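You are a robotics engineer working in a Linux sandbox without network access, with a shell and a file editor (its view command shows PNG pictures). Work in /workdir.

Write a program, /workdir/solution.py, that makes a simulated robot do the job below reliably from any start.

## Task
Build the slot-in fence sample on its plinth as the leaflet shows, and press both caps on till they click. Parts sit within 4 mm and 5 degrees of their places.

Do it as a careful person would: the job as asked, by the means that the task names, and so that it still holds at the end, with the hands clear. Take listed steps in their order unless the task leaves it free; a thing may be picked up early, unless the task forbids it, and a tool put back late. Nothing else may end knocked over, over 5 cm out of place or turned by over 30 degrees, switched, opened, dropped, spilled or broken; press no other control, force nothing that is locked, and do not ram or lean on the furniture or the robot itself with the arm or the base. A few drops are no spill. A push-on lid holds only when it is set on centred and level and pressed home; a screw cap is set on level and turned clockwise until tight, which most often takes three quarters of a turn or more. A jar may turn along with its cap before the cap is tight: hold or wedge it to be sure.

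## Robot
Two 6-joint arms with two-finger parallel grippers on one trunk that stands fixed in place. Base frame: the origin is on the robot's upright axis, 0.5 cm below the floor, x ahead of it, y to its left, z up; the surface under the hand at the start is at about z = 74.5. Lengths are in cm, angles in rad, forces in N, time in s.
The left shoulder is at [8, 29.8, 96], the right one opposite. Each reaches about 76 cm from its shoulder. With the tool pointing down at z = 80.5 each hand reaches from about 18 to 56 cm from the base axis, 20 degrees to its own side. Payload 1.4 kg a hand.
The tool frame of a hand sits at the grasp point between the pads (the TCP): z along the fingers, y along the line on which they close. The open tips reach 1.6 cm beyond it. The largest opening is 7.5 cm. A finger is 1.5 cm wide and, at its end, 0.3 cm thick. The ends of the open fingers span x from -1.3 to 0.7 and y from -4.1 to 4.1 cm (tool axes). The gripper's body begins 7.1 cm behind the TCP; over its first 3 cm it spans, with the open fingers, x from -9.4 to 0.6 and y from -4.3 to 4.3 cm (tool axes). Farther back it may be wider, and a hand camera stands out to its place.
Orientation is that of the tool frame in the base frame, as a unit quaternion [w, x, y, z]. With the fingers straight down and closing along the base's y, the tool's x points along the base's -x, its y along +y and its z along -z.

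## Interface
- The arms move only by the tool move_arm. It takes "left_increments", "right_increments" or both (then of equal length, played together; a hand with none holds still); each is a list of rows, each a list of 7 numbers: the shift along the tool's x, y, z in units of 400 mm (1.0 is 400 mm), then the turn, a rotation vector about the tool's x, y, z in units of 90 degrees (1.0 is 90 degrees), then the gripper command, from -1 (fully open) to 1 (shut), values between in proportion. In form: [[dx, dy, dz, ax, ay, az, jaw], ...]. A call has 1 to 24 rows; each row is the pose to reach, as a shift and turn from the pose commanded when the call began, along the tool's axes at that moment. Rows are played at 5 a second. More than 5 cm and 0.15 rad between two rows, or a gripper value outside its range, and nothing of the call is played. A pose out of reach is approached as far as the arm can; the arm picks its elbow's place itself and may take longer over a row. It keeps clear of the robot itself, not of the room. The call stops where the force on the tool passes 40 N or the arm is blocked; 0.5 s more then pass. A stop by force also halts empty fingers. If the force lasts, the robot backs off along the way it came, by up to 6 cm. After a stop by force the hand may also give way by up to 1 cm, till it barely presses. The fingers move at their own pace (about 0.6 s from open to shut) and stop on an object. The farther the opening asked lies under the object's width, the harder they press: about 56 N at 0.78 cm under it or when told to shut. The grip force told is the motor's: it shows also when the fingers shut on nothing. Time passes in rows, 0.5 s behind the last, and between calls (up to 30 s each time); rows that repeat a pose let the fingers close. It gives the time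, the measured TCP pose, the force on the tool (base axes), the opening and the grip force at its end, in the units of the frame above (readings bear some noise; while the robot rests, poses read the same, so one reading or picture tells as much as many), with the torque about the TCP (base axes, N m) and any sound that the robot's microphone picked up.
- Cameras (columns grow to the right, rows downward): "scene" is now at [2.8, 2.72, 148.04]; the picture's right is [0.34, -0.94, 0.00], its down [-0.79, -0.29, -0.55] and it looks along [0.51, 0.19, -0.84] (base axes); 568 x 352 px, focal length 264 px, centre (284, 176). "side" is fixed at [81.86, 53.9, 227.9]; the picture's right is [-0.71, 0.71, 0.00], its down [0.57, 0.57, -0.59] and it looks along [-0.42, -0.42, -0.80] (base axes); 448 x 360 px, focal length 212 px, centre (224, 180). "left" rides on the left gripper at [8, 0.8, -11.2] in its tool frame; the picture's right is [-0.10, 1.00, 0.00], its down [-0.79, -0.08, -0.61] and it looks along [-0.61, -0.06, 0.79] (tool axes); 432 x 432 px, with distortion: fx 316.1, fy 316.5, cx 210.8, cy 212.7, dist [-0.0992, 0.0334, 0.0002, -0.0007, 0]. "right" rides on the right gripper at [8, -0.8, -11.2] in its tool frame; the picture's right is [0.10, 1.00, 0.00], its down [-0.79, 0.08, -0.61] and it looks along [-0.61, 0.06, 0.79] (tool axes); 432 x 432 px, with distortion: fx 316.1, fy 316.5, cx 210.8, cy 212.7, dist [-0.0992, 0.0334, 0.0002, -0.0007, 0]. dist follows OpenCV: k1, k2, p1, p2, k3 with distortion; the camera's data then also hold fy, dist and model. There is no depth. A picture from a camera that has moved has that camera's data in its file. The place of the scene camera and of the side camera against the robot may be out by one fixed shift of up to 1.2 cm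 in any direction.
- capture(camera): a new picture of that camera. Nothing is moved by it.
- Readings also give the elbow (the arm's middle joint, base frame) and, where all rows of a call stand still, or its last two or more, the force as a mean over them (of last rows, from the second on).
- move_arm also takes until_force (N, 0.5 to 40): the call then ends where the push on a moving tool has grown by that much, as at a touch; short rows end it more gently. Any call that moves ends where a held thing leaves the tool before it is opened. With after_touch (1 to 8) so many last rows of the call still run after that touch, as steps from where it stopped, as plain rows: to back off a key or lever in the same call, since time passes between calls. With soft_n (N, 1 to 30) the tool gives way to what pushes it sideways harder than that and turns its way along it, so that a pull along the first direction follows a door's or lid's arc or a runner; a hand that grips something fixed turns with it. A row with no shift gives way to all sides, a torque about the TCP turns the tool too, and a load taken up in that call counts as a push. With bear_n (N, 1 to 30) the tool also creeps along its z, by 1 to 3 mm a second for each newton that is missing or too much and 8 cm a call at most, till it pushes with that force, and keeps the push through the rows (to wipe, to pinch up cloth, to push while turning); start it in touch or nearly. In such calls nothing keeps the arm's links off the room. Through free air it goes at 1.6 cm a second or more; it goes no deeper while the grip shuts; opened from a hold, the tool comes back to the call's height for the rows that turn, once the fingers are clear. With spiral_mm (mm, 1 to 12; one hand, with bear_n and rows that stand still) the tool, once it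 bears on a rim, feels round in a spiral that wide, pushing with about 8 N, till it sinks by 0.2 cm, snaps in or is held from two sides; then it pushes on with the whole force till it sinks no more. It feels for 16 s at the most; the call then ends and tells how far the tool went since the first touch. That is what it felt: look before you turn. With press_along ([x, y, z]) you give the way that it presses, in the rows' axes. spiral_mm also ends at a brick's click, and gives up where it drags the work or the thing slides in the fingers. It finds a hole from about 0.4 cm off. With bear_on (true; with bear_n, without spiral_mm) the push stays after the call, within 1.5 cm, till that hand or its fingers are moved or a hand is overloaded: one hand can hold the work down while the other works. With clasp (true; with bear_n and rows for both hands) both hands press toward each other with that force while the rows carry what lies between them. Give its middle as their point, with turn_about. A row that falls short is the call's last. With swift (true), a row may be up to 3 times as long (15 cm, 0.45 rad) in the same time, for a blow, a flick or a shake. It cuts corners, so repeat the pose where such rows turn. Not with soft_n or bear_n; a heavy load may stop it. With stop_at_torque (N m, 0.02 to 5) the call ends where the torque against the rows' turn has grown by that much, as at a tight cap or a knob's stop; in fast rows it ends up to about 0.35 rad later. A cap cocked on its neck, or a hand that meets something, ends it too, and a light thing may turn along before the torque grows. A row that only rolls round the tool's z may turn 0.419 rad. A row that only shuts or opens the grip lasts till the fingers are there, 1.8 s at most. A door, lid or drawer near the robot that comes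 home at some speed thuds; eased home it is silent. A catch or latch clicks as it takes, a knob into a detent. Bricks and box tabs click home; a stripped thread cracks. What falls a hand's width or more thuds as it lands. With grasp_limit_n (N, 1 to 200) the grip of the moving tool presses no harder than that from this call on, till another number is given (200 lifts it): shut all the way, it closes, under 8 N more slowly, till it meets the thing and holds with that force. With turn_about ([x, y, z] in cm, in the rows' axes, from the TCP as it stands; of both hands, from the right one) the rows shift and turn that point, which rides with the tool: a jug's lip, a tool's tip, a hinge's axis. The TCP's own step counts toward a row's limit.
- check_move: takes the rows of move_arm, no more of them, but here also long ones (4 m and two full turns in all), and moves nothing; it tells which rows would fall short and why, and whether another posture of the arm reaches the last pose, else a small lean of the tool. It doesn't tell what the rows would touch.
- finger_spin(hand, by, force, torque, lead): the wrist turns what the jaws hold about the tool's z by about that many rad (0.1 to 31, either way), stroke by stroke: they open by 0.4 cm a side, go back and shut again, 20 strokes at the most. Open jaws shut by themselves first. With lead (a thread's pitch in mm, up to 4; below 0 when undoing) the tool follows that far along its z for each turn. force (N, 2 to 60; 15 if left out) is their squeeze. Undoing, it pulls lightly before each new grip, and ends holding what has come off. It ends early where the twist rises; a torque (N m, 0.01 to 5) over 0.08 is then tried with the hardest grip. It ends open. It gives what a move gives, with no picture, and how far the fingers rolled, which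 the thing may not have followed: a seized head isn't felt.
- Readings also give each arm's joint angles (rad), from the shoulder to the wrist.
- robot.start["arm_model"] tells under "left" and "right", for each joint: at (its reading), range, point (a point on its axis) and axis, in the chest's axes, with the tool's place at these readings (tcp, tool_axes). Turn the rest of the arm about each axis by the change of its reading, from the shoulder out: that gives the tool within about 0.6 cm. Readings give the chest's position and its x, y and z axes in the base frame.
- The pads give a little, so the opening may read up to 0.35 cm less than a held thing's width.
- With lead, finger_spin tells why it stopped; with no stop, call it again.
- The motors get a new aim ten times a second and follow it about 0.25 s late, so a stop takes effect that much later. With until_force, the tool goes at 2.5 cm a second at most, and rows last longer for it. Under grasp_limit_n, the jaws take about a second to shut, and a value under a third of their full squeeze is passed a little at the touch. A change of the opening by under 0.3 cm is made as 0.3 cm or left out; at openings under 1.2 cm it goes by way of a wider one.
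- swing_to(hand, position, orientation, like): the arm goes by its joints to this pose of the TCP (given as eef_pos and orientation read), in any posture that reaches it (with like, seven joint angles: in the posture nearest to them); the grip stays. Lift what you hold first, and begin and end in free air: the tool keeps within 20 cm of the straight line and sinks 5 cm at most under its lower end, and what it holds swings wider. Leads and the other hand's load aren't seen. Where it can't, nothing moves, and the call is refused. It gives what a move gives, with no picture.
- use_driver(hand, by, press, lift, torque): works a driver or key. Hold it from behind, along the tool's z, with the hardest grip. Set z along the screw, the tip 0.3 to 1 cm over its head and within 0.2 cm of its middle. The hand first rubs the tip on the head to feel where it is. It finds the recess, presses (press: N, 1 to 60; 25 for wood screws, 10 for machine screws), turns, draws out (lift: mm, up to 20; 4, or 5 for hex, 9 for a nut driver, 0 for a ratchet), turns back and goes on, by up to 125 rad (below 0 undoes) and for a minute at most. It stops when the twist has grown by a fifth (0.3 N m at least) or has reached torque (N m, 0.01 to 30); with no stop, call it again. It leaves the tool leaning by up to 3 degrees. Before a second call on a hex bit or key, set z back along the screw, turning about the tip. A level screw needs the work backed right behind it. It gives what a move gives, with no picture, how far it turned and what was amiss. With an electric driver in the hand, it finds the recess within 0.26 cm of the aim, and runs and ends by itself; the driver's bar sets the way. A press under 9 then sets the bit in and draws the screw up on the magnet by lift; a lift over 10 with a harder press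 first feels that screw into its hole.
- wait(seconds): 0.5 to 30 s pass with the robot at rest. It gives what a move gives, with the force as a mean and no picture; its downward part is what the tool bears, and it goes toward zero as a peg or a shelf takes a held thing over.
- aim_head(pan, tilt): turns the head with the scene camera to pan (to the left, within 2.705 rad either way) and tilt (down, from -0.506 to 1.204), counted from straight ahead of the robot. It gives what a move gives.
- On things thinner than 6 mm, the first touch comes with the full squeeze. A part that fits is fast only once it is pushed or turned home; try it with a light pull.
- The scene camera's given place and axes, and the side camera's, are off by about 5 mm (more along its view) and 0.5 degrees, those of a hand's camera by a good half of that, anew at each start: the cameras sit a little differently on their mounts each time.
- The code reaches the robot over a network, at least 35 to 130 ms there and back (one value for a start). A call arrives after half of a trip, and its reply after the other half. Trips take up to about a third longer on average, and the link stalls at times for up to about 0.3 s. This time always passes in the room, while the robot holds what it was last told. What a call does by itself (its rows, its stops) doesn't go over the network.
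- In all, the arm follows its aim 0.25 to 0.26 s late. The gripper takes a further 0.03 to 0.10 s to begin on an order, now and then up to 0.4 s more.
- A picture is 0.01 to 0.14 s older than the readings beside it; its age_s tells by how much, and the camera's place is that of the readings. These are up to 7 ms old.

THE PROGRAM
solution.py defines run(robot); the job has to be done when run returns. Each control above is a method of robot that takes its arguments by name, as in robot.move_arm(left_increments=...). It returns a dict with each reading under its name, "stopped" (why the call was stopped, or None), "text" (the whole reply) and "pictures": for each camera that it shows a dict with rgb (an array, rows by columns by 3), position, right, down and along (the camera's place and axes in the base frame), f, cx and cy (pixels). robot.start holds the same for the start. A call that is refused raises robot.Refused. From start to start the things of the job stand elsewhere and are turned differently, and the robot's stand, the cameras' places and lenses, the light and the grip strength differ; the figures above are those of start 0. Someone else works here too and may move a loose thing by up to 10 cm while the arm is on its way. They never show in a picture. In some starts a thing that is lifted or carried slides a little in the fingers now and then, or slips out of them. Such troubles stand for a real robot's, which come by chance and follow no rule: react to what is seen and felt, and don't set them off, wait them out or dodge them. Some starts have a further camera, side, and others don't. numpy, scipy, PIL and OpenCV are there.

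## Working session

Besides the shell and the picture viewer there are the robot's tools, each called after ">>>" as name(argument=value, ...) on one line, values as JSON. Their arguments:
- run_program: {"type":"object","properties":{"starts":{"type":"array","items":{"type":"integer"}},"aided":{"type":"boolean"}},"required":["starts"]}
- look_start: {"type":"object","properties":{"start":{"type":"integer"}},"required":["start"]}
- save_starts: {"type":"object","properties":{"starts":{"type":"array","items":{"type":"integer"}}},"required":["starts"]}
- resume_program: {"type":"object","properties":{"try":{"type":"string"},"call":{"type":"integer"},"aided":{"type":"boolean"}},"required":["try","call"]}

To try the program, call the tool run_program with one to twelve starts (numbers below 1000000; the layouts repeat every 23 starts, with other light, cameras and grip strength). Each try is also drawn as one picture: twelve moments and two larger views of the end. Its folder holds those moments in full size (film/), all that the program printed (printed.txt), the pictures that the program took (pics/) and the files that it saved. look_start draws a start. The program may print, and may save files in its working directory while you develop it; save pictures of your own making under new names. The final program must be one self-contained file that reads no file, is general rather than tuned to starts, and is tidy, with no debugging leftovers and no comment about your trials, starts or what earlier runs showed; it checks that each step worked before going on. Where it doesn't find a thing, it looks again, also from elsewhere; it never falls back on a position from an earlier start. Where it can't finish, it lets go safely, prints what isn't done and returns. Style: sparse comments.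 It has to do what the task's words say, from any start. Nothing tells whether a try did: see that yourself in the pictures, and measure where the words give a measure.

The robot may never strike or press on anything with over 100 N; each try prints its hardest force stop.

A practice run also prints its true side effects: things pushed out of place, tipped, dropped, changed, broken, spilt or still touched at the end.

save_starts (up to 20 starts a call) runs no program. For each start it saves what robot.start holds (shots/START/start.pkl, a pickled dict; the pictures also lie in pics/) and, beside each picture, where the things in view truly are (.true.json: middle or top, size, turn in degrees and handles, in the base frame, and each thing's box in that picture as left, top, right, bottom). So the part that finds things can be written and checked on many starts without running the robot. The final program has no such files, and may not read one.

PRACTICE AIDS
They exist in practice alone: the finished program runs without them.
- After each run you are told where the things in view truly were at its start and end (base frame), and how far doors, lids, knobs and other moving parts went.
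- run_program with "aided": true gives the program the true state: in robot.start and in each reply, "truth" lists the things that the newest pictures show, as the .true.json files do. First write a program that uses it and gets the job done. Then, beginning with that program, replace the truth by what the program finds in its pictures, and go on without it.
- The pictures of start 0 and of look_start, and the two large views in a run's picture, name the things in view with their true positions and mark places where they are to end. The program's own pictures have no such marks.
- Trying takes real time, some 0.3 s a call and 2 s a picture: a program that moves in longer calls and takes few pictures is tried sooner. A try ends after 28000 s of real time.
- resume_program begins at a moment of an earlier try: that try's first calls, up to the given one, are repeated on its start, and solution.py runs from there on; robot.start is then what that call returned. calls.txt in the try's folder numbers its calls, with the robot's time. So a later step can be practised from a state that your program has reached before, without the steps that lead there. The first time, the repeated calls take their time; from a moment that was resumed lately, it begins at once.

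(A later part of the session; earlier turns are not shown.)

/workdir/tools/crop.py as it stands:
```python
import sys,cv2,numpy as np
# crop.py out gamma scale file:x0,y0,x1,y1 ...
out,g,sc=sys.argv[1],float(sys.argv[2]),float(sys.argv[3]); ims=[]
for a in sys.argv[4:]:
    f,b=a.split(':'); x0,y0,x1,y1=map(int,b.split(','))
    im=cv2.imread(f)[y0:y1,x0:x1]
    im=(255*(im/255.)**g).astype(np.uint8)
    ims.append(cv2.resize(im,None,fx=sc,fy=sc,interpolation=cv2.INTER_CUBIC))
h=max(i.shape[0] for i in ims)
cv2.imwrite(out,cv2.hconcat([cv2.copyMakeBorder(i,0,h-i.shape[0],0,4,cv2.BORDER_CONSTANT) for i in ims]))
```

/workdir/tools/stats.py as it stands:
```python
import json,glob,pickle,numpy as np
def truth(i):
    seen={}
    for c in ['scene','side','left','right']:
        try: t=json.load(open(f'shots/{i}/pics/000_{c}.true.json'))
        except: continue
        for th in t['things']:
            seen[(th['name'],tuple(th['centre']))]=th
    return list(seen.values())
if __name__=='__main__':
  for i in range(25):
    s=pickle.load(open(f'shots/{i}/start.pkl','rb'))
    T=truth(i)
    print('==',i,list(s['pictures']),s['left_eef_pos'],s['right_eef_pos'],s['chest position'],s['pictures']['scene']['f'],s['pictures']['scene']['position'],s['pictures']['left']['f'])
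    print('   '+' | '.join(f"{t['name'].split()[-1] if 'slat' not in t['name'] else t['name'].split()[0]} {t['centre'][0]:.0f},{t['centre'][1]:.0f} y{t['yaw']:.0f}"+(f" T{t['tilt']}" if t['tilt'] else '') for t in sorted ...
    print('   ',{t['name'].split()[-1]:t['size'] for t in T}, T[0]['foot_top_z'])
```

View /workdir/v/a.png

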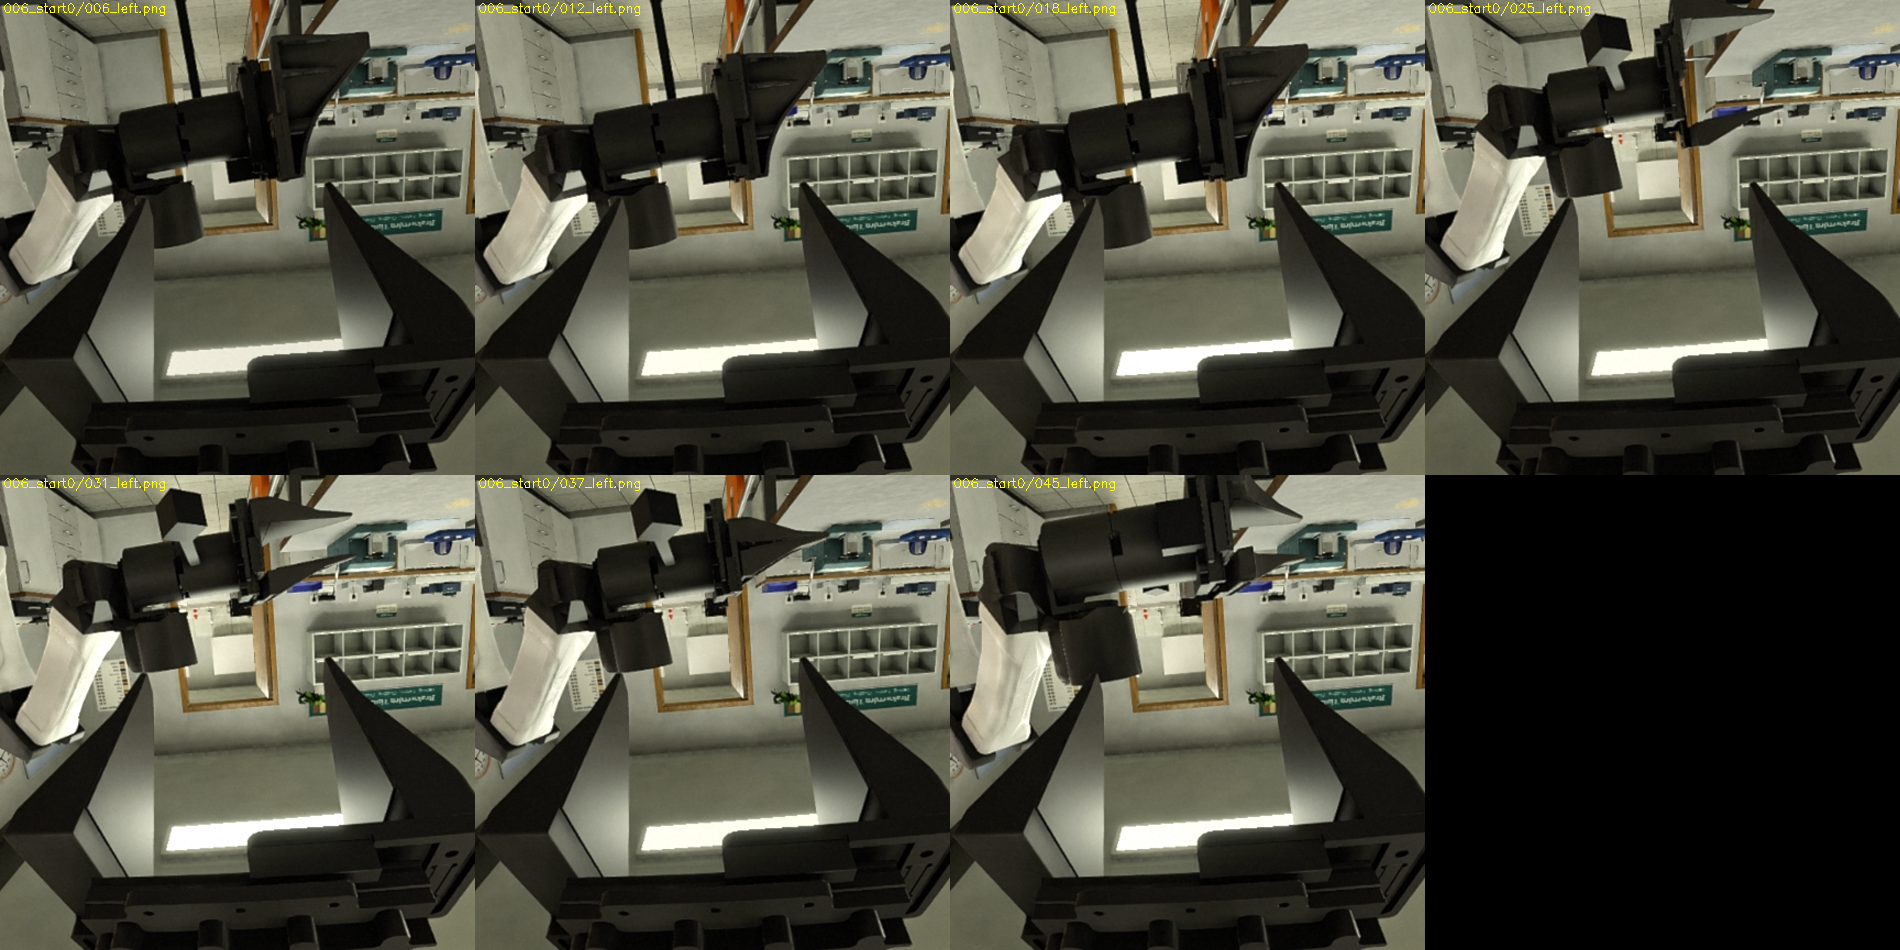

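```bash
cd /workdir; cat > tools/dims.py <<'E'
import sys; sys.path.insert(0,'tools')
from stats import truth
import numpy as np
D=[]
for i in range(23):
    T=truth(i); z={t['name'].split()[-1]:t for t in T}
    D.append(z['plinth']['size']+z['post']['size'][1:]+z['rail']['size'][:2]+z['slat']['size'][2:]+z['cap']['size'][1:])
    if 'leaflet' in z:
        a=np.radians(z['plinth']['yaw']); d=np.array(z['leaflet']['centre'])-z['plinth']['centre']
        print(i,'leaflet rel',np.round([d[0]*np.cos(a)+d[1]*np.sin(a),-d[0]*np.sin(a)+d[1]*np.cos(a)],1),z['leaflet']['yaw']-z['plinth']['yaw'],z['leaflet']['size'])
D=np.array(D); s=(D[:,0]/34+D[:,4]/22.7+D[:,5]/19.9)/3
print(np.round(s,3)); print(np.round(((D-.05)/s[:,None]).max(0),3)); print(np.round(((D+.05)/s[:,None]).min(0),3))
E
python3 tools/dims.py; python3 tools/crop.py v/a.png .7 4 shots/1/pics/000_side.png:160,110,370,330 shots/8/pics/000_scene.png:80,170,330,352;  python3 - <<'E'
import json
for f in ['shots/1/pics/000_side.json','shots/8/pics/000_scene.json','shots/1/pics/000_scene.json']: print(open(f).read())
E
```

```text
0 leaflet rel [-4.9 18.8] 3.0 [38.9, 17.8, 24.6]
2 leaflet rel [-2.4 21.6] -3.0 [39.2, 18.0, 24.8]
4 leaflet rel [ 0.9 22.5] -3.0 [43.5, 20.0, 27.5]
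21 leaflet rel [ 0.5 19.8] 1.0 [41.3, 18.9, 26.1]
[0.986 0.972 0.986 1.054 0.982 1.009 1.082 0.944 0.965 1.029 1.061 1.047
 0.939 0.965 1.031 0.93  1.025 0.982 0.924 1.004 0.988 0.937 1.035]
[33.992 11.995  5.499  3.997 22.686 19.882  1.798  2.993  4.704  2.195]
[33.999 12.001  5.502  4.002 22.699 19.901  1.8    3.003  4.698  2.205]
{"position": [56.43, 89.06, 197.4], "right": [-0.9727, 0.232, 0.0], "down": [0.165, 0.6919, -0.7029], "along": [-0.1631, -0.6837, -0.7113], "f": 229.7, "cx": 224.0, "cy": 180.0, "age_s": 0.034}
{"position": [1.92, -0.59, 146.84], "right": [-0.0895, -0.996, 0.0], "down": [-0.9115, 0.0819, -0.4031], "along": [0.4015, -0.0361, -0.9151], "f": 214.7, "cx": 284.0, "cy": 176.0, "age_s": 0.111}
{"position": [2.86, -0.09, 147.63], "right": [-0.0125, -0.9999, 0.0], "down": [-0.8646, 0.0108, -0.5023], "along": [0.5022, -0.0063, -0.8647], "f": 220.7, "cx": 284.0, "cy": 176.0, "age_s": 0.033}
```

View /workdir/v/a.png

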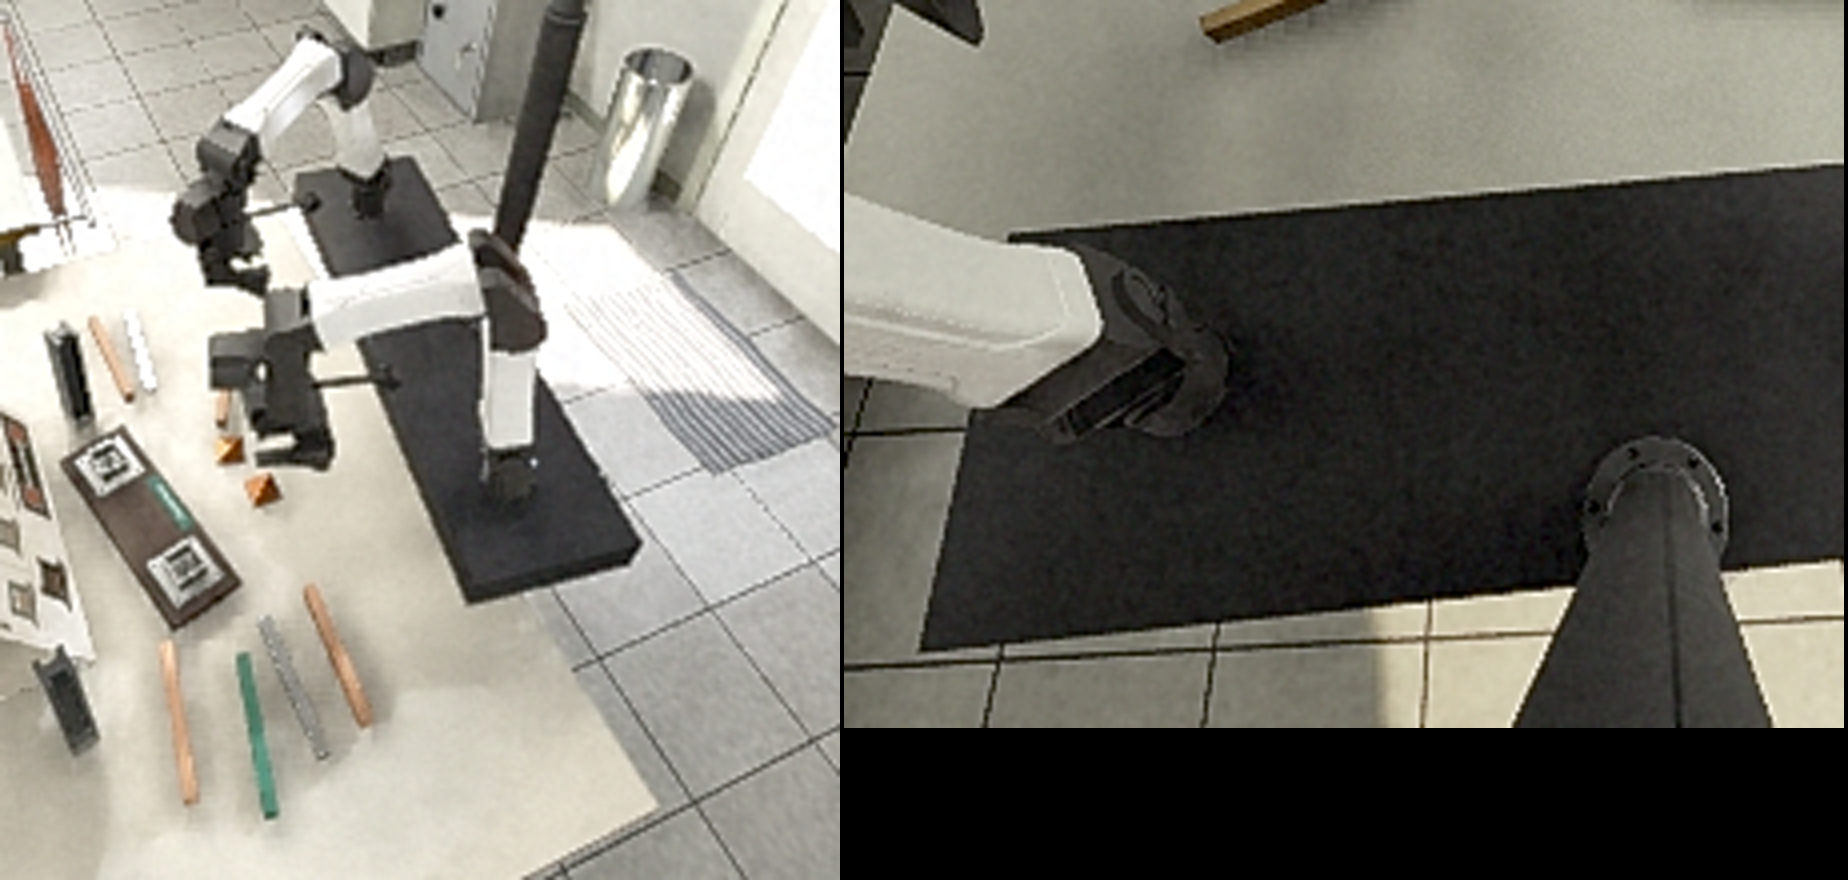

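```bash
cd /workdir; python3 - <<'E'
import json,numpy as np
def bp(f,u,v,z):
    c=json.load(open(f)); d=np.array(c['along'])+np.array(c['right'])*(u-c['cx'])/c['f']+np.array(c['down'])*(v-c['cy'])/c['f']
    p=np.array(c['position']); return np.round(p+d*(z-p[2])/d[2],1)
for z in (88,90,92):
    print(z,[bp('shots/8/pics/000_scene.json',*uv,z) for uv in [(121,228),(99,332.5),(283,297),(162,265)]])
    print(z,[bp('shots/1/pics/000_side.json',160+u/4,110+v/4,z) for u,v in [(470,585),(642,540),(297,175),(415,157)]])
print([bp('shots/1/pics/000_side.json',160+u/4,110+v/4,z) for z in (84,86) for u,v in [(468,603),(632,565)]])
print([bp('shots/1/pics/000_side.json',160+u/4,110+v/4,73.6) for u,v in [(660,805)]])
E
```

```text
88 [array([16.4, 42.4, 88. ]), array([-7.1, 42.3, 88. ]), array([-3.8,  0.2, 88. ]), array([ 6. , 30.1, 88. ])]
88 [array([17.6, 42.7, 88. ]), array([-6.7, 42.1, 88. ]), array([ 17.4, -41.4,  88. ]), array([ -6.2, -41.4,  88. ])]
90 [array([15.9, 40.9, 90. ]), array([-6.8, 40.9, 90. ]), array([-3.6,  0.1, 90. ]), array([ 5.8, 29. , 90. ])]
90 [array([18.4, 43.6, 90. ]), array([-5.5, 43. , 90. ]), array([ 18.1, -39. ,  90. ]), array([ -5.1, -39. ,  90. ])]
92 [array([15.4, 39.5, 92. ]), array([-6.5, 39.4, 92. ]), array([-3.4,  0.1, 92. ]), array([ 5.7, 28. , 92. ])]
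92 [array([19.1, 44.4, 92. ]), array([-4.4, 43.8, 92. ]), array([ 18.8, -36.6,  92. ]), array([ -3.9, -36.7,  92. ])]
[array([17.4, 43.3, 84. ]), array([-5.8, 43.4, 84. ]), array([18.1, 44.1, 86. ]), array([-4.7, 44.2, 86. ])]
[array([ 1.2, 68.3, 73.6])]
```

```bash
cd /workdir; df -h . | tail -1; cat > src/kin.py <<'E'
"""Builds the slot-in fence sample: posts, rail, slats, rail, caps."""
import itertools
from collections import namedtuple

import cv2
import numpy as np
from scipy.spatial.transform import Rotation

# ---------------------------------------------------------------- geometry

UP = np.array([0., 0., 1.])
deg = np.radians
norm = np.linalg.norm


def unit(v):
    v = np.asarray(v, float)
    return v / norm(v, axis=-1, keepdims=True)


def rot(v):
    return cv2.Rodrigues(np.asarray(v, float))[0]


def rotvec(R):
    return Rotation.from_matrix(R).as_rotvec()


def turn(axis, angle):
    R = np.zeros(np.shape(angle) + (3, 3))
    i, j = (axis + 1) % 3, (axis + 2) % 3
    R[..., axis, axis] = 1
    R[..., i, i] = R[..., j, j] = np.cos(angle)
    R[..., j, i] = np.sin(angle)
    R[..., i, j] = -R[..., j, i]
    return R


def wrap(a, period=2 * np.pi):
    return (a + period / 2) % period - period / 2


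def pose(p=(0, 0, 0), R=np.eye(3)):
    T = np.zeros(np.shape(p)[:-1] + (4, 4))
    T[..., :3, :3], T[..., :3, 3], T[..., 3, 3] = R, p, 1
    return T


def inv(T):
    return pose(-T[:3, :3].T @ T[:3, 3], T[:3, :3].T)


def apply(T, pts):
    return np.asarray(pts, float) @ T[:3, :3].T + T[:3, 3]


def shifted(T, d):
    return pose(T[:3, 3] + d, T[:3, :3])


def twist(v):
    return pose(v[:3], rot(v[3:]))


def untwist(T):
    return np.r_[T[:3, 3], rotvec(T[:3, :3])]


def gap(A, B):
    return norm(A[:3, 3] - B[:3, 3]), norm(rotvec(A[:3, :3].T @ B[:3, :3]))


def between(A, B, n):
    d = untwist(inv(A) @ B)
    return [A @ twist(d * k / n) for k in range(1, n + 1)]


def heading(v):
    return np.arctan2(v[1], v[0])


def tool_axes(toward, lean=0., roll=0.):
    """Fingers down, leaning by `lean` toward a heading, then rolled about themselves."""
    return turn(2, toward) @ turn(1, -lean) @ np.diag([-1., 1., -1.]) @ turn(2, roll)


# ---------------------------------------------------------------- the arms' build

SIDE = {'left': 1, 'right': -1}
OTHER = {'left': 'right', 'right': 'left'}
LIMITS = np.array([[-1.9, 1.9], [-1.535, 2.059], [.035, 3.054], [-1.535, 1.535], [.25, 2.89], [-2.059, 2.059]])
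UPPER, FORE, FORE_BEND, LINK = 26.4, np.hypot(24.5, 6.), np.arctan2(6., 24.5), 7.4
WRIST_TO_TCP = np.array([4.4, 0., 16.63])
FULL_OPEN = 7.5


def shoulder(hand):
    return np.array([6., 30. * SIDE[hand], 96.])


def frames(hand, q):
    """The frames of the six joints and of the tool, for one posture or many."""
    q, s = np.asarray(q, float), SIDE[hand]
    steps = [(2, -s * q[..., 0], [2., 0, 0]), (1, q[..., 1], [0, 0, UPPER]), (1, q[..., 2], [-6., 0, 24.5]),
             (1, q[..., 3], [0, 0, LINK]), (0, s * (np.pi / 2 - q[..., 4]), [0., 0, 0]), (2, -s * q[..., 5], WRIST_TO_TCP)]
    R, p, out = np.eye(3), shoulder(hand) + np.zeros(q.shape[:-1] + (3,)), []
    for axis, angle, link in steps:
        R = R @ turn(axis, angle)
        out.append(pose(p, R))
        p = p + R @ link
    return out + [pose(p, R)]


def tool_at(hand, q):
    return frames(hand, q)[-1]


def solve(hand, T):
    """Elbow-up joint angles for a tool pose, and the room left in rad (below 0: out of reach)."""
    s, R = SIDE[hand], T[:3, :3]
    w = T[:3, 3] - R @ WRIST_TO_TCP - shoulder(hand)
    toward = heading(w)
    R = turn(2, -toward) @ R
    pitch = np.arctan2(R[0, 2], R[2, 2]) % (2 * np.pi)
    tilt = np.arcsin(np.clip(-R[1, 2], -1, 1))
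    R = (turn(1, pitch) @ turn(0, tilt)).T @ R
    r, h = np.hypot(w[0], w[1]) - 2. - LINK * np.sin(pitch), w[2] - LINK * np.cos(pitch)
    c = (r * r + h * h - UPPER ** 2 - FORE ** 2) / (2 * UPPER * FORE)
    bend = np.arccos(np.clip(c, -1, 1))
    q2 = np.arctan2(r, h) - np.arctan2(FORE * np.sin(bend), UPPER + FORE * np.cos(bend))
    q3 = bend + FORE_BEND
    q = np.array([-s * toward, q2, q3, pitch - q2 - q3, np.pi / 2 - s * tilt, -s * heading(R[:, 0])])
    return q, min((q - LIMITS[:, 0]).min(), (LIMITS[:, 1] - q).min(), .95 - c)


def hand_balls(hand, width):
    """Balls (x, y, z, radius) that fill the hand, in the tool frame."""
    finger = [(-.9, .15, 1.3, .3), (.4, .15, 1.3, .3), (-1.1, .3, 0, .4), (.3, .3, 0, .4), (0, .55, -1.8, .6),
              (-2.2, .55, -1.8, .6), (-.2, .8, -3.6, .8), (-3.6, .8, -3.6, .8), (-.4, 1., -5.6, 1.),
              (-3.4, 1., -5.6, 1.), (-6.4, 1., -5.8, 1.)]
    balls = [(x, s * (width / 2 + y), z, r) for x, y, z, r in finger for s in (1, -1)]
    balls += [(x, y, -8.2, 1.3) for x in (-8.3, -5.7, -3.1, -.5) for y in (-3.3, 0, 3.3)]
    balls += [(-4.4, 0, z, 3.2) for z in (-11.5, -15, -18.5)]
    side = .8 * SIDE[hand]
    return np.array(balls + [(8.8, side, -12.3, 2.2), (5.2, side, -13, 1.2), (2.8, side, -13, 1.2), (.4, side, -13, 1.2)])


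LINK_BALLS = [(1, [(0, 0, z, 4.2) for z in (8, 14, 20)]),
              (2, [(0, 0, 0, 5.5), (-5, 0, 1, 4.5)] + [(-6, 0, z, 3.6) for z in (6, 11, 16, 20)]),
              (3, [(0, 0, 0, 3.8), (-6.5, 0, LINK, 3.6), (-3, 0, 3.5, 3.)])]


def arm_balls(hand, q, in_hand):
    """Centres (..., n, 3) and radii of the hand's balls followed by the links' balls."""
    F = frames(hand, q)
    groups = [(6, in_hand)] + [(k, np.array(b, float)) for k, b in LINK_BALLS]
    centres = [b[:, :3] @ np.swapaxes(F[k][..., :3, :3], -1, -2) + F[k][..., None, :3, 3] for k, b in groups]
    return np.concatenate(centres, -2), np.concatenate([b[:, 3] for _, b in groups])


def box_distance(points, T, half):
    d = np.abs((points - T[:3, 3]) @ T[:3, :3]) - half
    return norm(np.maximum(d, 0), axis=-1) + np.minimum(d.max(-1), 0)


ROBOT_BOXES = [(pose([5, 0, 86]), np.array([12.3, 42.3, 2.3])), (pose([-3.8, 0, 120]), np.array([3., 3., 32.]))]
E
cat > src/probe_common.py <<'E'

import pickle
def meas(r, h):
    w, x, y, z = r[h + '_orientation']
    return pose(r[h + '_eef_pos'], Rotation.from_quat([x, y, z, w]).as_matrix())

def joints(r, h):
    return np.delete(np.array(r[h + '_joint angles']), 2)

def row(A, B, jaw):
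    D = inv(A) @ B
    return [*map(float, D[:3, 3] / 40), *map(float, rotvec(D[:3, :3]) / (np.pi / 2)), float(jaw)]

class P:
    def __init__(s, robot):
        s.robot, s.r = robot, robot.start
        s.cmd = {h: meas(s.r, h) for h in SIDE}
        s.jaw = {h: -1 for h in SIDE}
        s.log = []
        s.truth = {}
        s.rng = np.random.default_rng(1)
        s.see(s.r)
    def see(s, r):
        for t in r.get('truth', []):
            s.truth[(t['name'], tuple(t['centre']))] = t
        s.boxes = list(ROBOT_BOXES)
        for t in s.truth.values():
            T = pose(t['centre'], turn(2, deg(t['yaw'])))
            s.boxes.append((T, np.array(t['size']) / 2))
            if 'plinth' in t['name']:
                s.plinth = t
                s.boxes.append((pose([40, 0, t['foot_top_z'][0] - 5]), np.array([100, 100, 5.])))
                s.boxes.append((T @ pose([0, 22, 10]), np.array([25, 12, 15.])))
    def snap(s, cam, tag=''):
        r = s.robot.capture(camera=cam)
        pic = dict(r['pictures'][cam])
        pic['rgb'] = cv2.imencode('.png', pic['rgb'])[1]
        s.log.append(dict(cam=cam, tag=tag, pic=pic, read={k: v for k, v in s.r.items() if k != 'pictures'}, truth=r.get('truth'), cmd=dict(s.cmd)))
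        return r
    def save(s):
        pickle.dump(dict(log=s.log, truth=list(s.truth.values())), open('log.pkl', 'wb'))
    def play(s, h, path, **kw):
        T = path[-1]
        while path:
            part, path = path[:24], path[24:]
            s.r = s.robot.move_arm(**{h + '_increments': [row(s.cmd[h], B, s.jaw[h]) for B in part]}, **kw)
            s.cmd[h] = part[-1]
            odd = [k for k in s.r if ' hand ' in k]
            if s.r['stopped'] or odd:
                print('STOP', s.r['stopped'], [(k, s.r[k]) for k in odd])
                s.cmd[h] = meas(s.r, h)
                break
        print('go', h, np.round(T[:3, 3], 2), 'err', np.round(meas(s.r, h)[:3, 3] - T[:3, 3], 2), 'dq', np.round(1000 * (joints(s.r, h) - solve(h, T)[0])), 'F', s.r[h + '_wrist_force'], 'op', s.r[h + '_opening'], s.r[h + '_grasp_force'], s.r['clock'], [v for k, v in s.r.items() if 'sound' in k or 'hear' in k])
        return s.r
    def line(s, h, T, step=2., hold=2, **kw):
        d, a = gap(s.cmd[h], T)
        return s.play(h, between(s.cmd[h], T, max(1, int(np.ceil(max(d / step, a / .1))))) + [T] * hold, **kw)
    def clear(s, h, Q):
        c, r = arm_balls(h, Q, hand_balls(h, 7.5))
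        oc, orad = arm_balls(OTHER[h], joints(s.r, OTHER[h]), hand_balls(OTHER[h], 7.5))
        d = min((box_distance(c, T, half) - r).min() for T, half in s.boxes)
        return min(d, (norm(c[..., None, :] - oc, axis=-1) - r[:, None] - orad).min())
    def goq(s, h, q1, hold=2):
        q0 = solve(h, s.cmd[h])[0]
        need = min(2.5, s.clear(h, q0) - .1, s.clear(h, q1) - .1)
        vias = [[]] + [[(q0 + q1) / 2 + s.rng.normal(0, .1 + k / 200, 6)] for k in range(150)]
        for via in vias:
            way = [q0] + via + [q1]
            if all(solve(h, tool_at(h, v))[1] > .03 and norm(solve(h, tool_at(h, v))[0] - v) < .01 for v in via) and all(s.clear(h, np.linspace(a, b, 25)) > need for a, b in zip(way, way[1:])):
                break
        else:
            print('NO PATH')
            return None
        rows = []
        for a, b in zip(way, way[1:]):
            for n in range(1, 200):
                path = list(tool_at(h, np.linspace(a, b, n + 1)))
                g = np.array([gap(u, v) for u, v in zip(path, path[1:])])
                if g[:, 0].max() < 4.5 and g[:, 1].max() < .14:
                    break
            rows += path[1:] + [path[-1]]
        return s.play(h, rows + [rows[-1]] * (hold - 1))
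    def go(s, h, T, hold=2):
        q1, room = solve(h, T)
        if room < .01:
            print('UNREACHABLE', T[:3, 3], q1, room)
            return None
        return s.goq(h, q1, hold)
    def grip(s, h, width, **kw):
        s.jaw[h] = 1 - 2 * width / 7.5
        return s.play(h, [s.cmd[h]] * 4, **kw)

def view(h, target, toward, lean, dist, roll=0, ray=-.3):
    R = tool_axes(toward, lean, roll)
    ray = R @ unit([ray, -.03 * SIDE[h], .95])
    return pose(np.array(target) - dist * ray - R @ [8, .8 * SIDE[h], -11.2], R)
E
cat > src/p3.py <<'E'

def run(robot):
    np.set_printoptions(precision=3, suppress=True, linewidth=200)
    p = P(robot)
    park = {'left': [-1.5, -.2, 1.7, 1.2, 1.57, 0], 'right': [-1.1, -.2, 1.7, 1.2, 1.57, 0]}
    for h in SIDE:
        p.goq(h, np.array(park[h]))
    p.see(p.snap('scene', 'survey'))
    c = np.array(p.plinth['centre'])
    p.r = robot.aim_head(pan=float(heading(c) * .9), tilt=1.0)
    p.see(p.snap('scene', 'survey2'))
    rng = np.random.default_rng(int(c[0] * 10))
    for h in SIDE:
        targets = [('plinth', c, (24, 42))] * NV + [(t['name'], np.array(t['centre']), (28, 38) if 'post' in t['name'] else (20, 28)) for t in p.truth.values() if 'plinth' not in t['name'] and 'leaflet' not in t['name'] and (t['centre'][1] - c[1]) * SIDE[h] > 0]
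        for name, tgt, dist in targets:
            for k in range(3000):
                T = view(h, tgt + rng.normal(0, 1.5, 3) * [1, 1, 0], heading(tgt - shoulder(h)) + rng.uniform(-1, 1), rng.uniform(0, 1.1), rng.uniform(*dist), rng.uniform(-1.9, 1.9) * (rng.random() < .6))
                q, room = solve(h, T)
                if room > .08 and p.clear(h, q) > 3.5 and p.goq(h, q):
                    p.snap(h, name)
                    break
        p.goq(h, np.array(park[h]))
    p.save()
E
(cat src/kin.py src/probe_common.py; echo "NV = 22"; cat src/p3.py) > solution.py
```

```text
/dev/vda        252G  1.6G   80G   2% /
```

>>> run_program(starts=[0,6], aided=true)

```text
start 0: the program ran to its end; ended at 184 s after 120 calls; force stops 0; side effects: none; picture: runs/007_start0/film.png
truly, at the start (base frame, cm): fence plinth middle [53.3, 24.2, 77.2], turned -76.0 degrees; grooved post middle [53.1, 55.9, 85.7], turned -74.0 degrees; grooved post middle [61.6, -1.1, 85.7], turned -93.0 degrees; fence rail middle [35.7, 51.8, 75.4], turned -75.0 degrees; larch slat middle [38.4, -7.5, 76.0], turned -94.0 degrees; larch slat middle [21.1, 42.3, 76.0], turned -49.0 degrees; larch slat middle [57.0, -5.5, 76.0], turned -76.0 degrees; teal slat middle [41.3, 51.5, 76.0], turned -85.0 degrees; larch slat middle [45.7, 58.6, 76.0], turned -79.0 degrees; fence rail middle [51.9, -10.5, 75.4], turned -83.0 degrees; pyramid cap middle [36.6, 24.5, 75.6], turned -101.0 degrees; pyramid cap middle [41.7, 14.3, 75.6], turned -83.0 degrees; fence sample leaflet middle [70.4, 33.5, 86.8], turned -73.0 degrees
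truly, at the end (base frame, cm): fence plinth middle [53.3, 24.2, 77.2], turned -76.0 degrees; grooved post middle [53.1, 55.9, 85.7], turned -74.0 degrees; grooved post middle [61.6, -1.1, 85.7], turned -93.0 degrees; fence rail middle [35.7, 51.8, 75.4], turned -75.0 degrees; larch slat middle [38.4, -7.5, 76.0], turned -94.0 degrees; larch slat middle [21.1, 42.3, 76.0], turned -49.0 degrees; larch slat middle [57.0, -5.5, 76.0], turned -76.0 degrees; teal slat middle [41.3, 51.5, 76.0], turned -85.0 degrees; larch slat middle [45.7, 58.6, 76.0], turned -79.0 degrees; fence rail middle [51.9, -10.5, 75.4], turned -83.0 degrees; pyramid cap middle [36.6, 24.5, 75.6], turned -101.0 degrees; pyramid cap middle [41.7, 14.3, 75.6], turned -83.0 degrees
0.06 -0.05 -0.73] dq [ -3.  24. -18.  17.  -7.  -7.] F [2.5, 1.2, 0.3] op 7.5 0.1 128.1 []
go right [36.16 14.43 89.19] err [-0.06  0.2   0.87] dq [  1. -15. -12.  17.  -8.  -2.] F [-0.5, -0.2, 2.3] op 7.5 0.0 130.0 []
go right [40.86 -0.79 88.23] err [ 0.01  0.05 -0.48] dq [  2.  15. -11.  13.   6.   5.] F [1.7, 0.9, -1.3] op 7.5 0.1 132.2 []
go right [32.54 16.91 92.43] err [-0.01 -0.14  0.5 ] dq [ -3. -18.  12.  -3.  -9.  -4.] F [-0.7, -1.9, 0.7] op 7.5 0.1 134.8 []
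go right [40.53 17.05 87.3 ] err [0.01 0.16 1.07] dq [  4. -15.  -8.  13.   8.  -3.] F [0.3, 0.2, 1.5] op 7.5 0.1 137.1 []
go right [38.4   8.59 85.77] err [-0.08  0.01 -0.69] dq [  2.  17. -11.  16.   7.  10.] F [1.1, 1.5, -1.3] op 7.5 0.0 140.1 []
go right [33.66 16.51 93.53] err [-0.07 -0.15  0.46] dq [ -1. -20.  18. -10.  -9.  -6.] F [-1.5, -4.1, -1.0] op 7.5 0.0 142.1 []
go right [45.72 21.99 86.14] err [-0.21 -0.09  0.51] dq [  5. -15.   7.   5.   9.  -6.] F [-2.8, -4.4, 0.0] op 7.5 0.0 144.9 []
go right [43.99  5.19 96.54] err [ 0.09  0.16 -0.68] dq [ 3. 18. -4. -6.  7.  7.] F [0.0, 0.6, -1.3] op 7.5 0.1 148.6 []
go right [42.58 21.52 86.77] err [-0.08 -0.34  0.31] dq [ -5. -15.   8.  15. -12.  -7.] F [-2.2, -3.2, 0.1] op 7.5 0.1 152.4 []
go right [38.72 19.42 85.  ] err [0.12 0.08 0.82] dq [ -3. -14. -13.  27.  -8.  15.] F [0.2, -0.1, 1.6] op 7.5 0.1 155.3 []
go right [42.28  6.57 98.24] err [ 0.43  0.28 -0.58] dq [  2.  24. -16.  -7.   3.  -5.] F [2.4, 1.9, 0.1] op 7.5 0.1 158.5 []
go right [48.69  1.47 87.82] err [0.14 0.17 0.79] dq [  4. -12.  -8.   8.   8.   9.] F [-1.3, 0.3, 1.1] op 7.5 0.1 161.7 []
go right [51.51 13.71 85.72] err [-0.05  0.06  0.72] dq [ -3. -16.  13. -11. -11.   7.] F [-2.7, -2.3, 0.1] op 7.5 0.1 163.3 []
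go right [45.89  2.94 94.76] err [ 0.08 -0.11 -1.31] dq [ -6.  22.   5.  -9. -15. -11.] F [1.3, 1.2, -1.4] op 7.5 0.1 167.8 []
go right [ 32.8  -10.93  88.66] err [ 0.05  0.05 -0.27] dq [  8.  16. -14.  13.  11.  -5.] F [1.0, 1.4, -0.4] op 7.5 0.0 170.4 []
go right [49.48 -4.96 87.56] err [ 0.05 -0.03  0.47] dq [ -5. -14.   5.  -0. -14.   8.] F [-1.9, -3.2, -0.2] op 7.5 0.1 172.8 []
go right [ 40.08 -12.73  83.69] err [ 0.06  0.11 -0.39] dq [ -1.  18. -16.  18.  -4.  12.] F [1.4, 1.1, -1.2] op 7.5 0.0 174.7 []
go right [40.13 10.86 85.84] err [ 0.29 -0.18  0.49] dq [ -4. -17.  14. -14.   5.  -7.] F [-2.3, -3.5, 0.4] op 7.5 0.0 177.1 []
go right [ 18.29 -54.11 105.99] err [ 0.23 -0.39 -0.04] dq [ 6. 15. -9. -6. 11.  7.] F [1.2, -0.4, 1.2] op 7.5 0.1 183.7 []

start 6: the program ran to its end; ended at 194 s after 123 calls; force stops 0; side effects: none; picture: runs/007_start6/film.png
truly, at the start (base frame, cm): fence plinth middle [59.6, 4.0, 77.0], turned -97.0 degrees; grooved post middle [69.4, 34.1, 86.3], turned -124.0 degrees; grooved post middle [57.7, -25.9, 86.3], turned -94.0 degrees; fence rail middle [51.4, 34.7, 75.0], turned -97.0 degrees; larch slat middle [45.0, -16.0, 75.6], turned -96.0 degrees; larch slat middle [34.7, 29.5, 75.6], turned -96.0 degrees; larch slat middle [50.9, -29.4, 75.6], turned -98.0 degrees; teal slat middle [58.2, 35.5, 75.6], turned -97.0 degrees; larch slat middle [62.3, 35.7, 75.6], turned -95.0 degrees; fence rail middle [36.4, -23.6, 75.0], turned -93.0 degrees; pyramid cap middle [45.2, 8.4, 75.2], turned -78.0 degrees; pyramid cap middle [39.9, 0.0, 75.2], turned -103.0 degrees
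truly, at the end (base frame, cm): fence plinth middle [59.6, 4.0, 77.0], turned -97.0 degrees; grooved post middle [69.4, 34.1, 86.3], turned -124.0 degrees; grooved post middle [57.7, -25.9, 86.3], turned -94.0 degrees; fence rail middle [51.4, 34.7, 75.0], turned -97.0 degrees; larch slat middle [45.0, -16.0, 75.6], turned -96.0 degrees; larch slat middle [34.7, 29.5, 75.6], turned -96.0 degrees; larch slat middle [50.9, -29.4, 75.6], turned -98.0 degrees; teal slat middle [58.2, 35.5, 75.6], turned -97.0 degrees; larch slat middle [62.3, 35.7, 75.6], turned -95.0 degrees; fence rail middle [36.4, -23.6, 75.0], turned -93.0 degrees; pyramid cap middle [45.2, 8.4, 75.2], turned -78.0 degrees; pyramid cap middle [39.9, 0.0, 75.2], turned -103.0 degrees
4 -0.04  0.44] dq [-3. -9. -1.  1. -9. -9.] F [-0.1, -2.4, -0.3] op 7.5 0.1 129.0 []
go right [ 45.52 -11.12  96.3 ] err [ 0.21  0.06 -0.44] dq [  4.  21. -15.   8.  12.   4.] F [2.4, 1.0, 1.3] op 7.5 0.1 131.1 []
go right [48.08 -1.65 86.65] err [0.28 0.1  0.93] dq [ -5. -16. -13.  20. -14. -11.] F [0.0, -0.5, 0.2] op 7.5 0.1 132.9 []
go right [52.68 -9.13 93.79] err [-0.04 -0.05  0.52] dq [  3. -18.  14. -10.   8.   5.] F [-2.6, -0.2, -1.7] op 7.5 0.0 135.2 []
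go right [38.6  -5.12 86.16] err [ 0.01 -0.01 -0.46] dq [ -5.  13. -10.  13. -11.  -5.] F [2.4, 0.2, -0.1] op 7.5 0.0 138.1 []
go right [50.52 -1.91 88.42] err [-0.12  0.    0.57] dq [  4. -19.  15.  -9.   8.   6.] F [-3.4, -1.8, -0.5] op 7.5 0.0 140.2 []
go right [38.24  3.61 89.94] err [ 0.06  0.03 -0.46] dq [ -4.  17. -16.  17. -14.  -8.] F [1.2, 0.8, -1.3] op 7.5 0.0 142.9 []
go right [44.14 -3.3  86.05] err [0.05 0.3  0.5 ] dq [ 10.  -7. -11.  13.  20.  10.] F [-0.2, 1.0, 0.9] op 7.5 0.0 145.2 []
go right [50.   -2.44 95.72] err [-0.27 -0.14  0.34] dq [  3. -29.  39. -23.   6.  -8.] F [-3.0, -1.9, -1.5] op 7.5 0.2 147.5 []
go right [46.45 -2.21 89.22] err [ 0.04 -0.1  -0.7 ] dq [-5. 17. -9. 14. -8.  8.] F [1.9, 2.0, -0.8] op 7.5 0.2 151.6 []
go right [39.9  -2.89 87.96] err [-0.07 -0.01 -0.56] dq [  4.  12.  -4.   8.   6. -11.] F [0.2, 1.7, -0.4] op 7.5 0.0 158.3 []
go right [50.46  1.62 86.29] err [0.08 0.01 0.45] dq [ -3. -11.   4.  -3.  -8.   8.] F [-2.5, -2.8, 0.1] op 7.5 0.0 161.5 []
go right [39.28  0.5  89.21] err [-0.01  0.02 -0.57] dq [-2. 14. -9. 14. -3. -3.] F [1.6, 1.6, -1.2] op 7.5 0.0 164.8 []
go right [43.8   6.08 86.87] err [ 0.05 -0.04  0.42] dq [ -5. -17.   9.  -5. -12.   4.] F [-2.0, -2.0, 0.4] op 7.5 0.1 167.9 []
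go right [ 48.43 -26.5  102.78] err [ 0.16 -0.09 -1.09] dq [  1.  14.  23. -19.   9.   6.] F [-0.9, -0.4, -1.2] op 7.5 0.0 170.8 []
go right [ 42.6  -17.44  88.29] err [-0.06 -0.27 -0.48] dq [-4. 13. -1.  1.  6.  7.] F [1.6, 0.8, -0.7] op 7.5 0.1 173.7 []
go right [ 44.66 -25.62  85.39] err [-0.05 -0.02 -0.45] dq [ -4.  15.  -9.  10. -11.  -6.] F [2.4, 1.3, -0.9] op 7.5 0.1 176.8 []
go right [ 31.95 -22.37  85.02] err [ 0.47 -0.04  0.06] dq [ -4.  13. -13.  -5.   9.  -9.] F [1.5, 0.0, -0.6] op 7.5 0.0 179.9 []
go right [36.25  0.02 84.53] err [ 0.14 -0.52  0.24] dq [ -6. -17.  20. -11.  10.   3.] F [-2.3, -1.6, -0.5] op 7.5 0.0 186.9 []
go right [ 18.29 -54.11 105.99] err [ 0.34 -0.12 -0.31] dq [ 14.   5.   9. -15.  11.   3.] F [1.2, -1.2, 0.4] op 7.5 0.0 193.6 []
```

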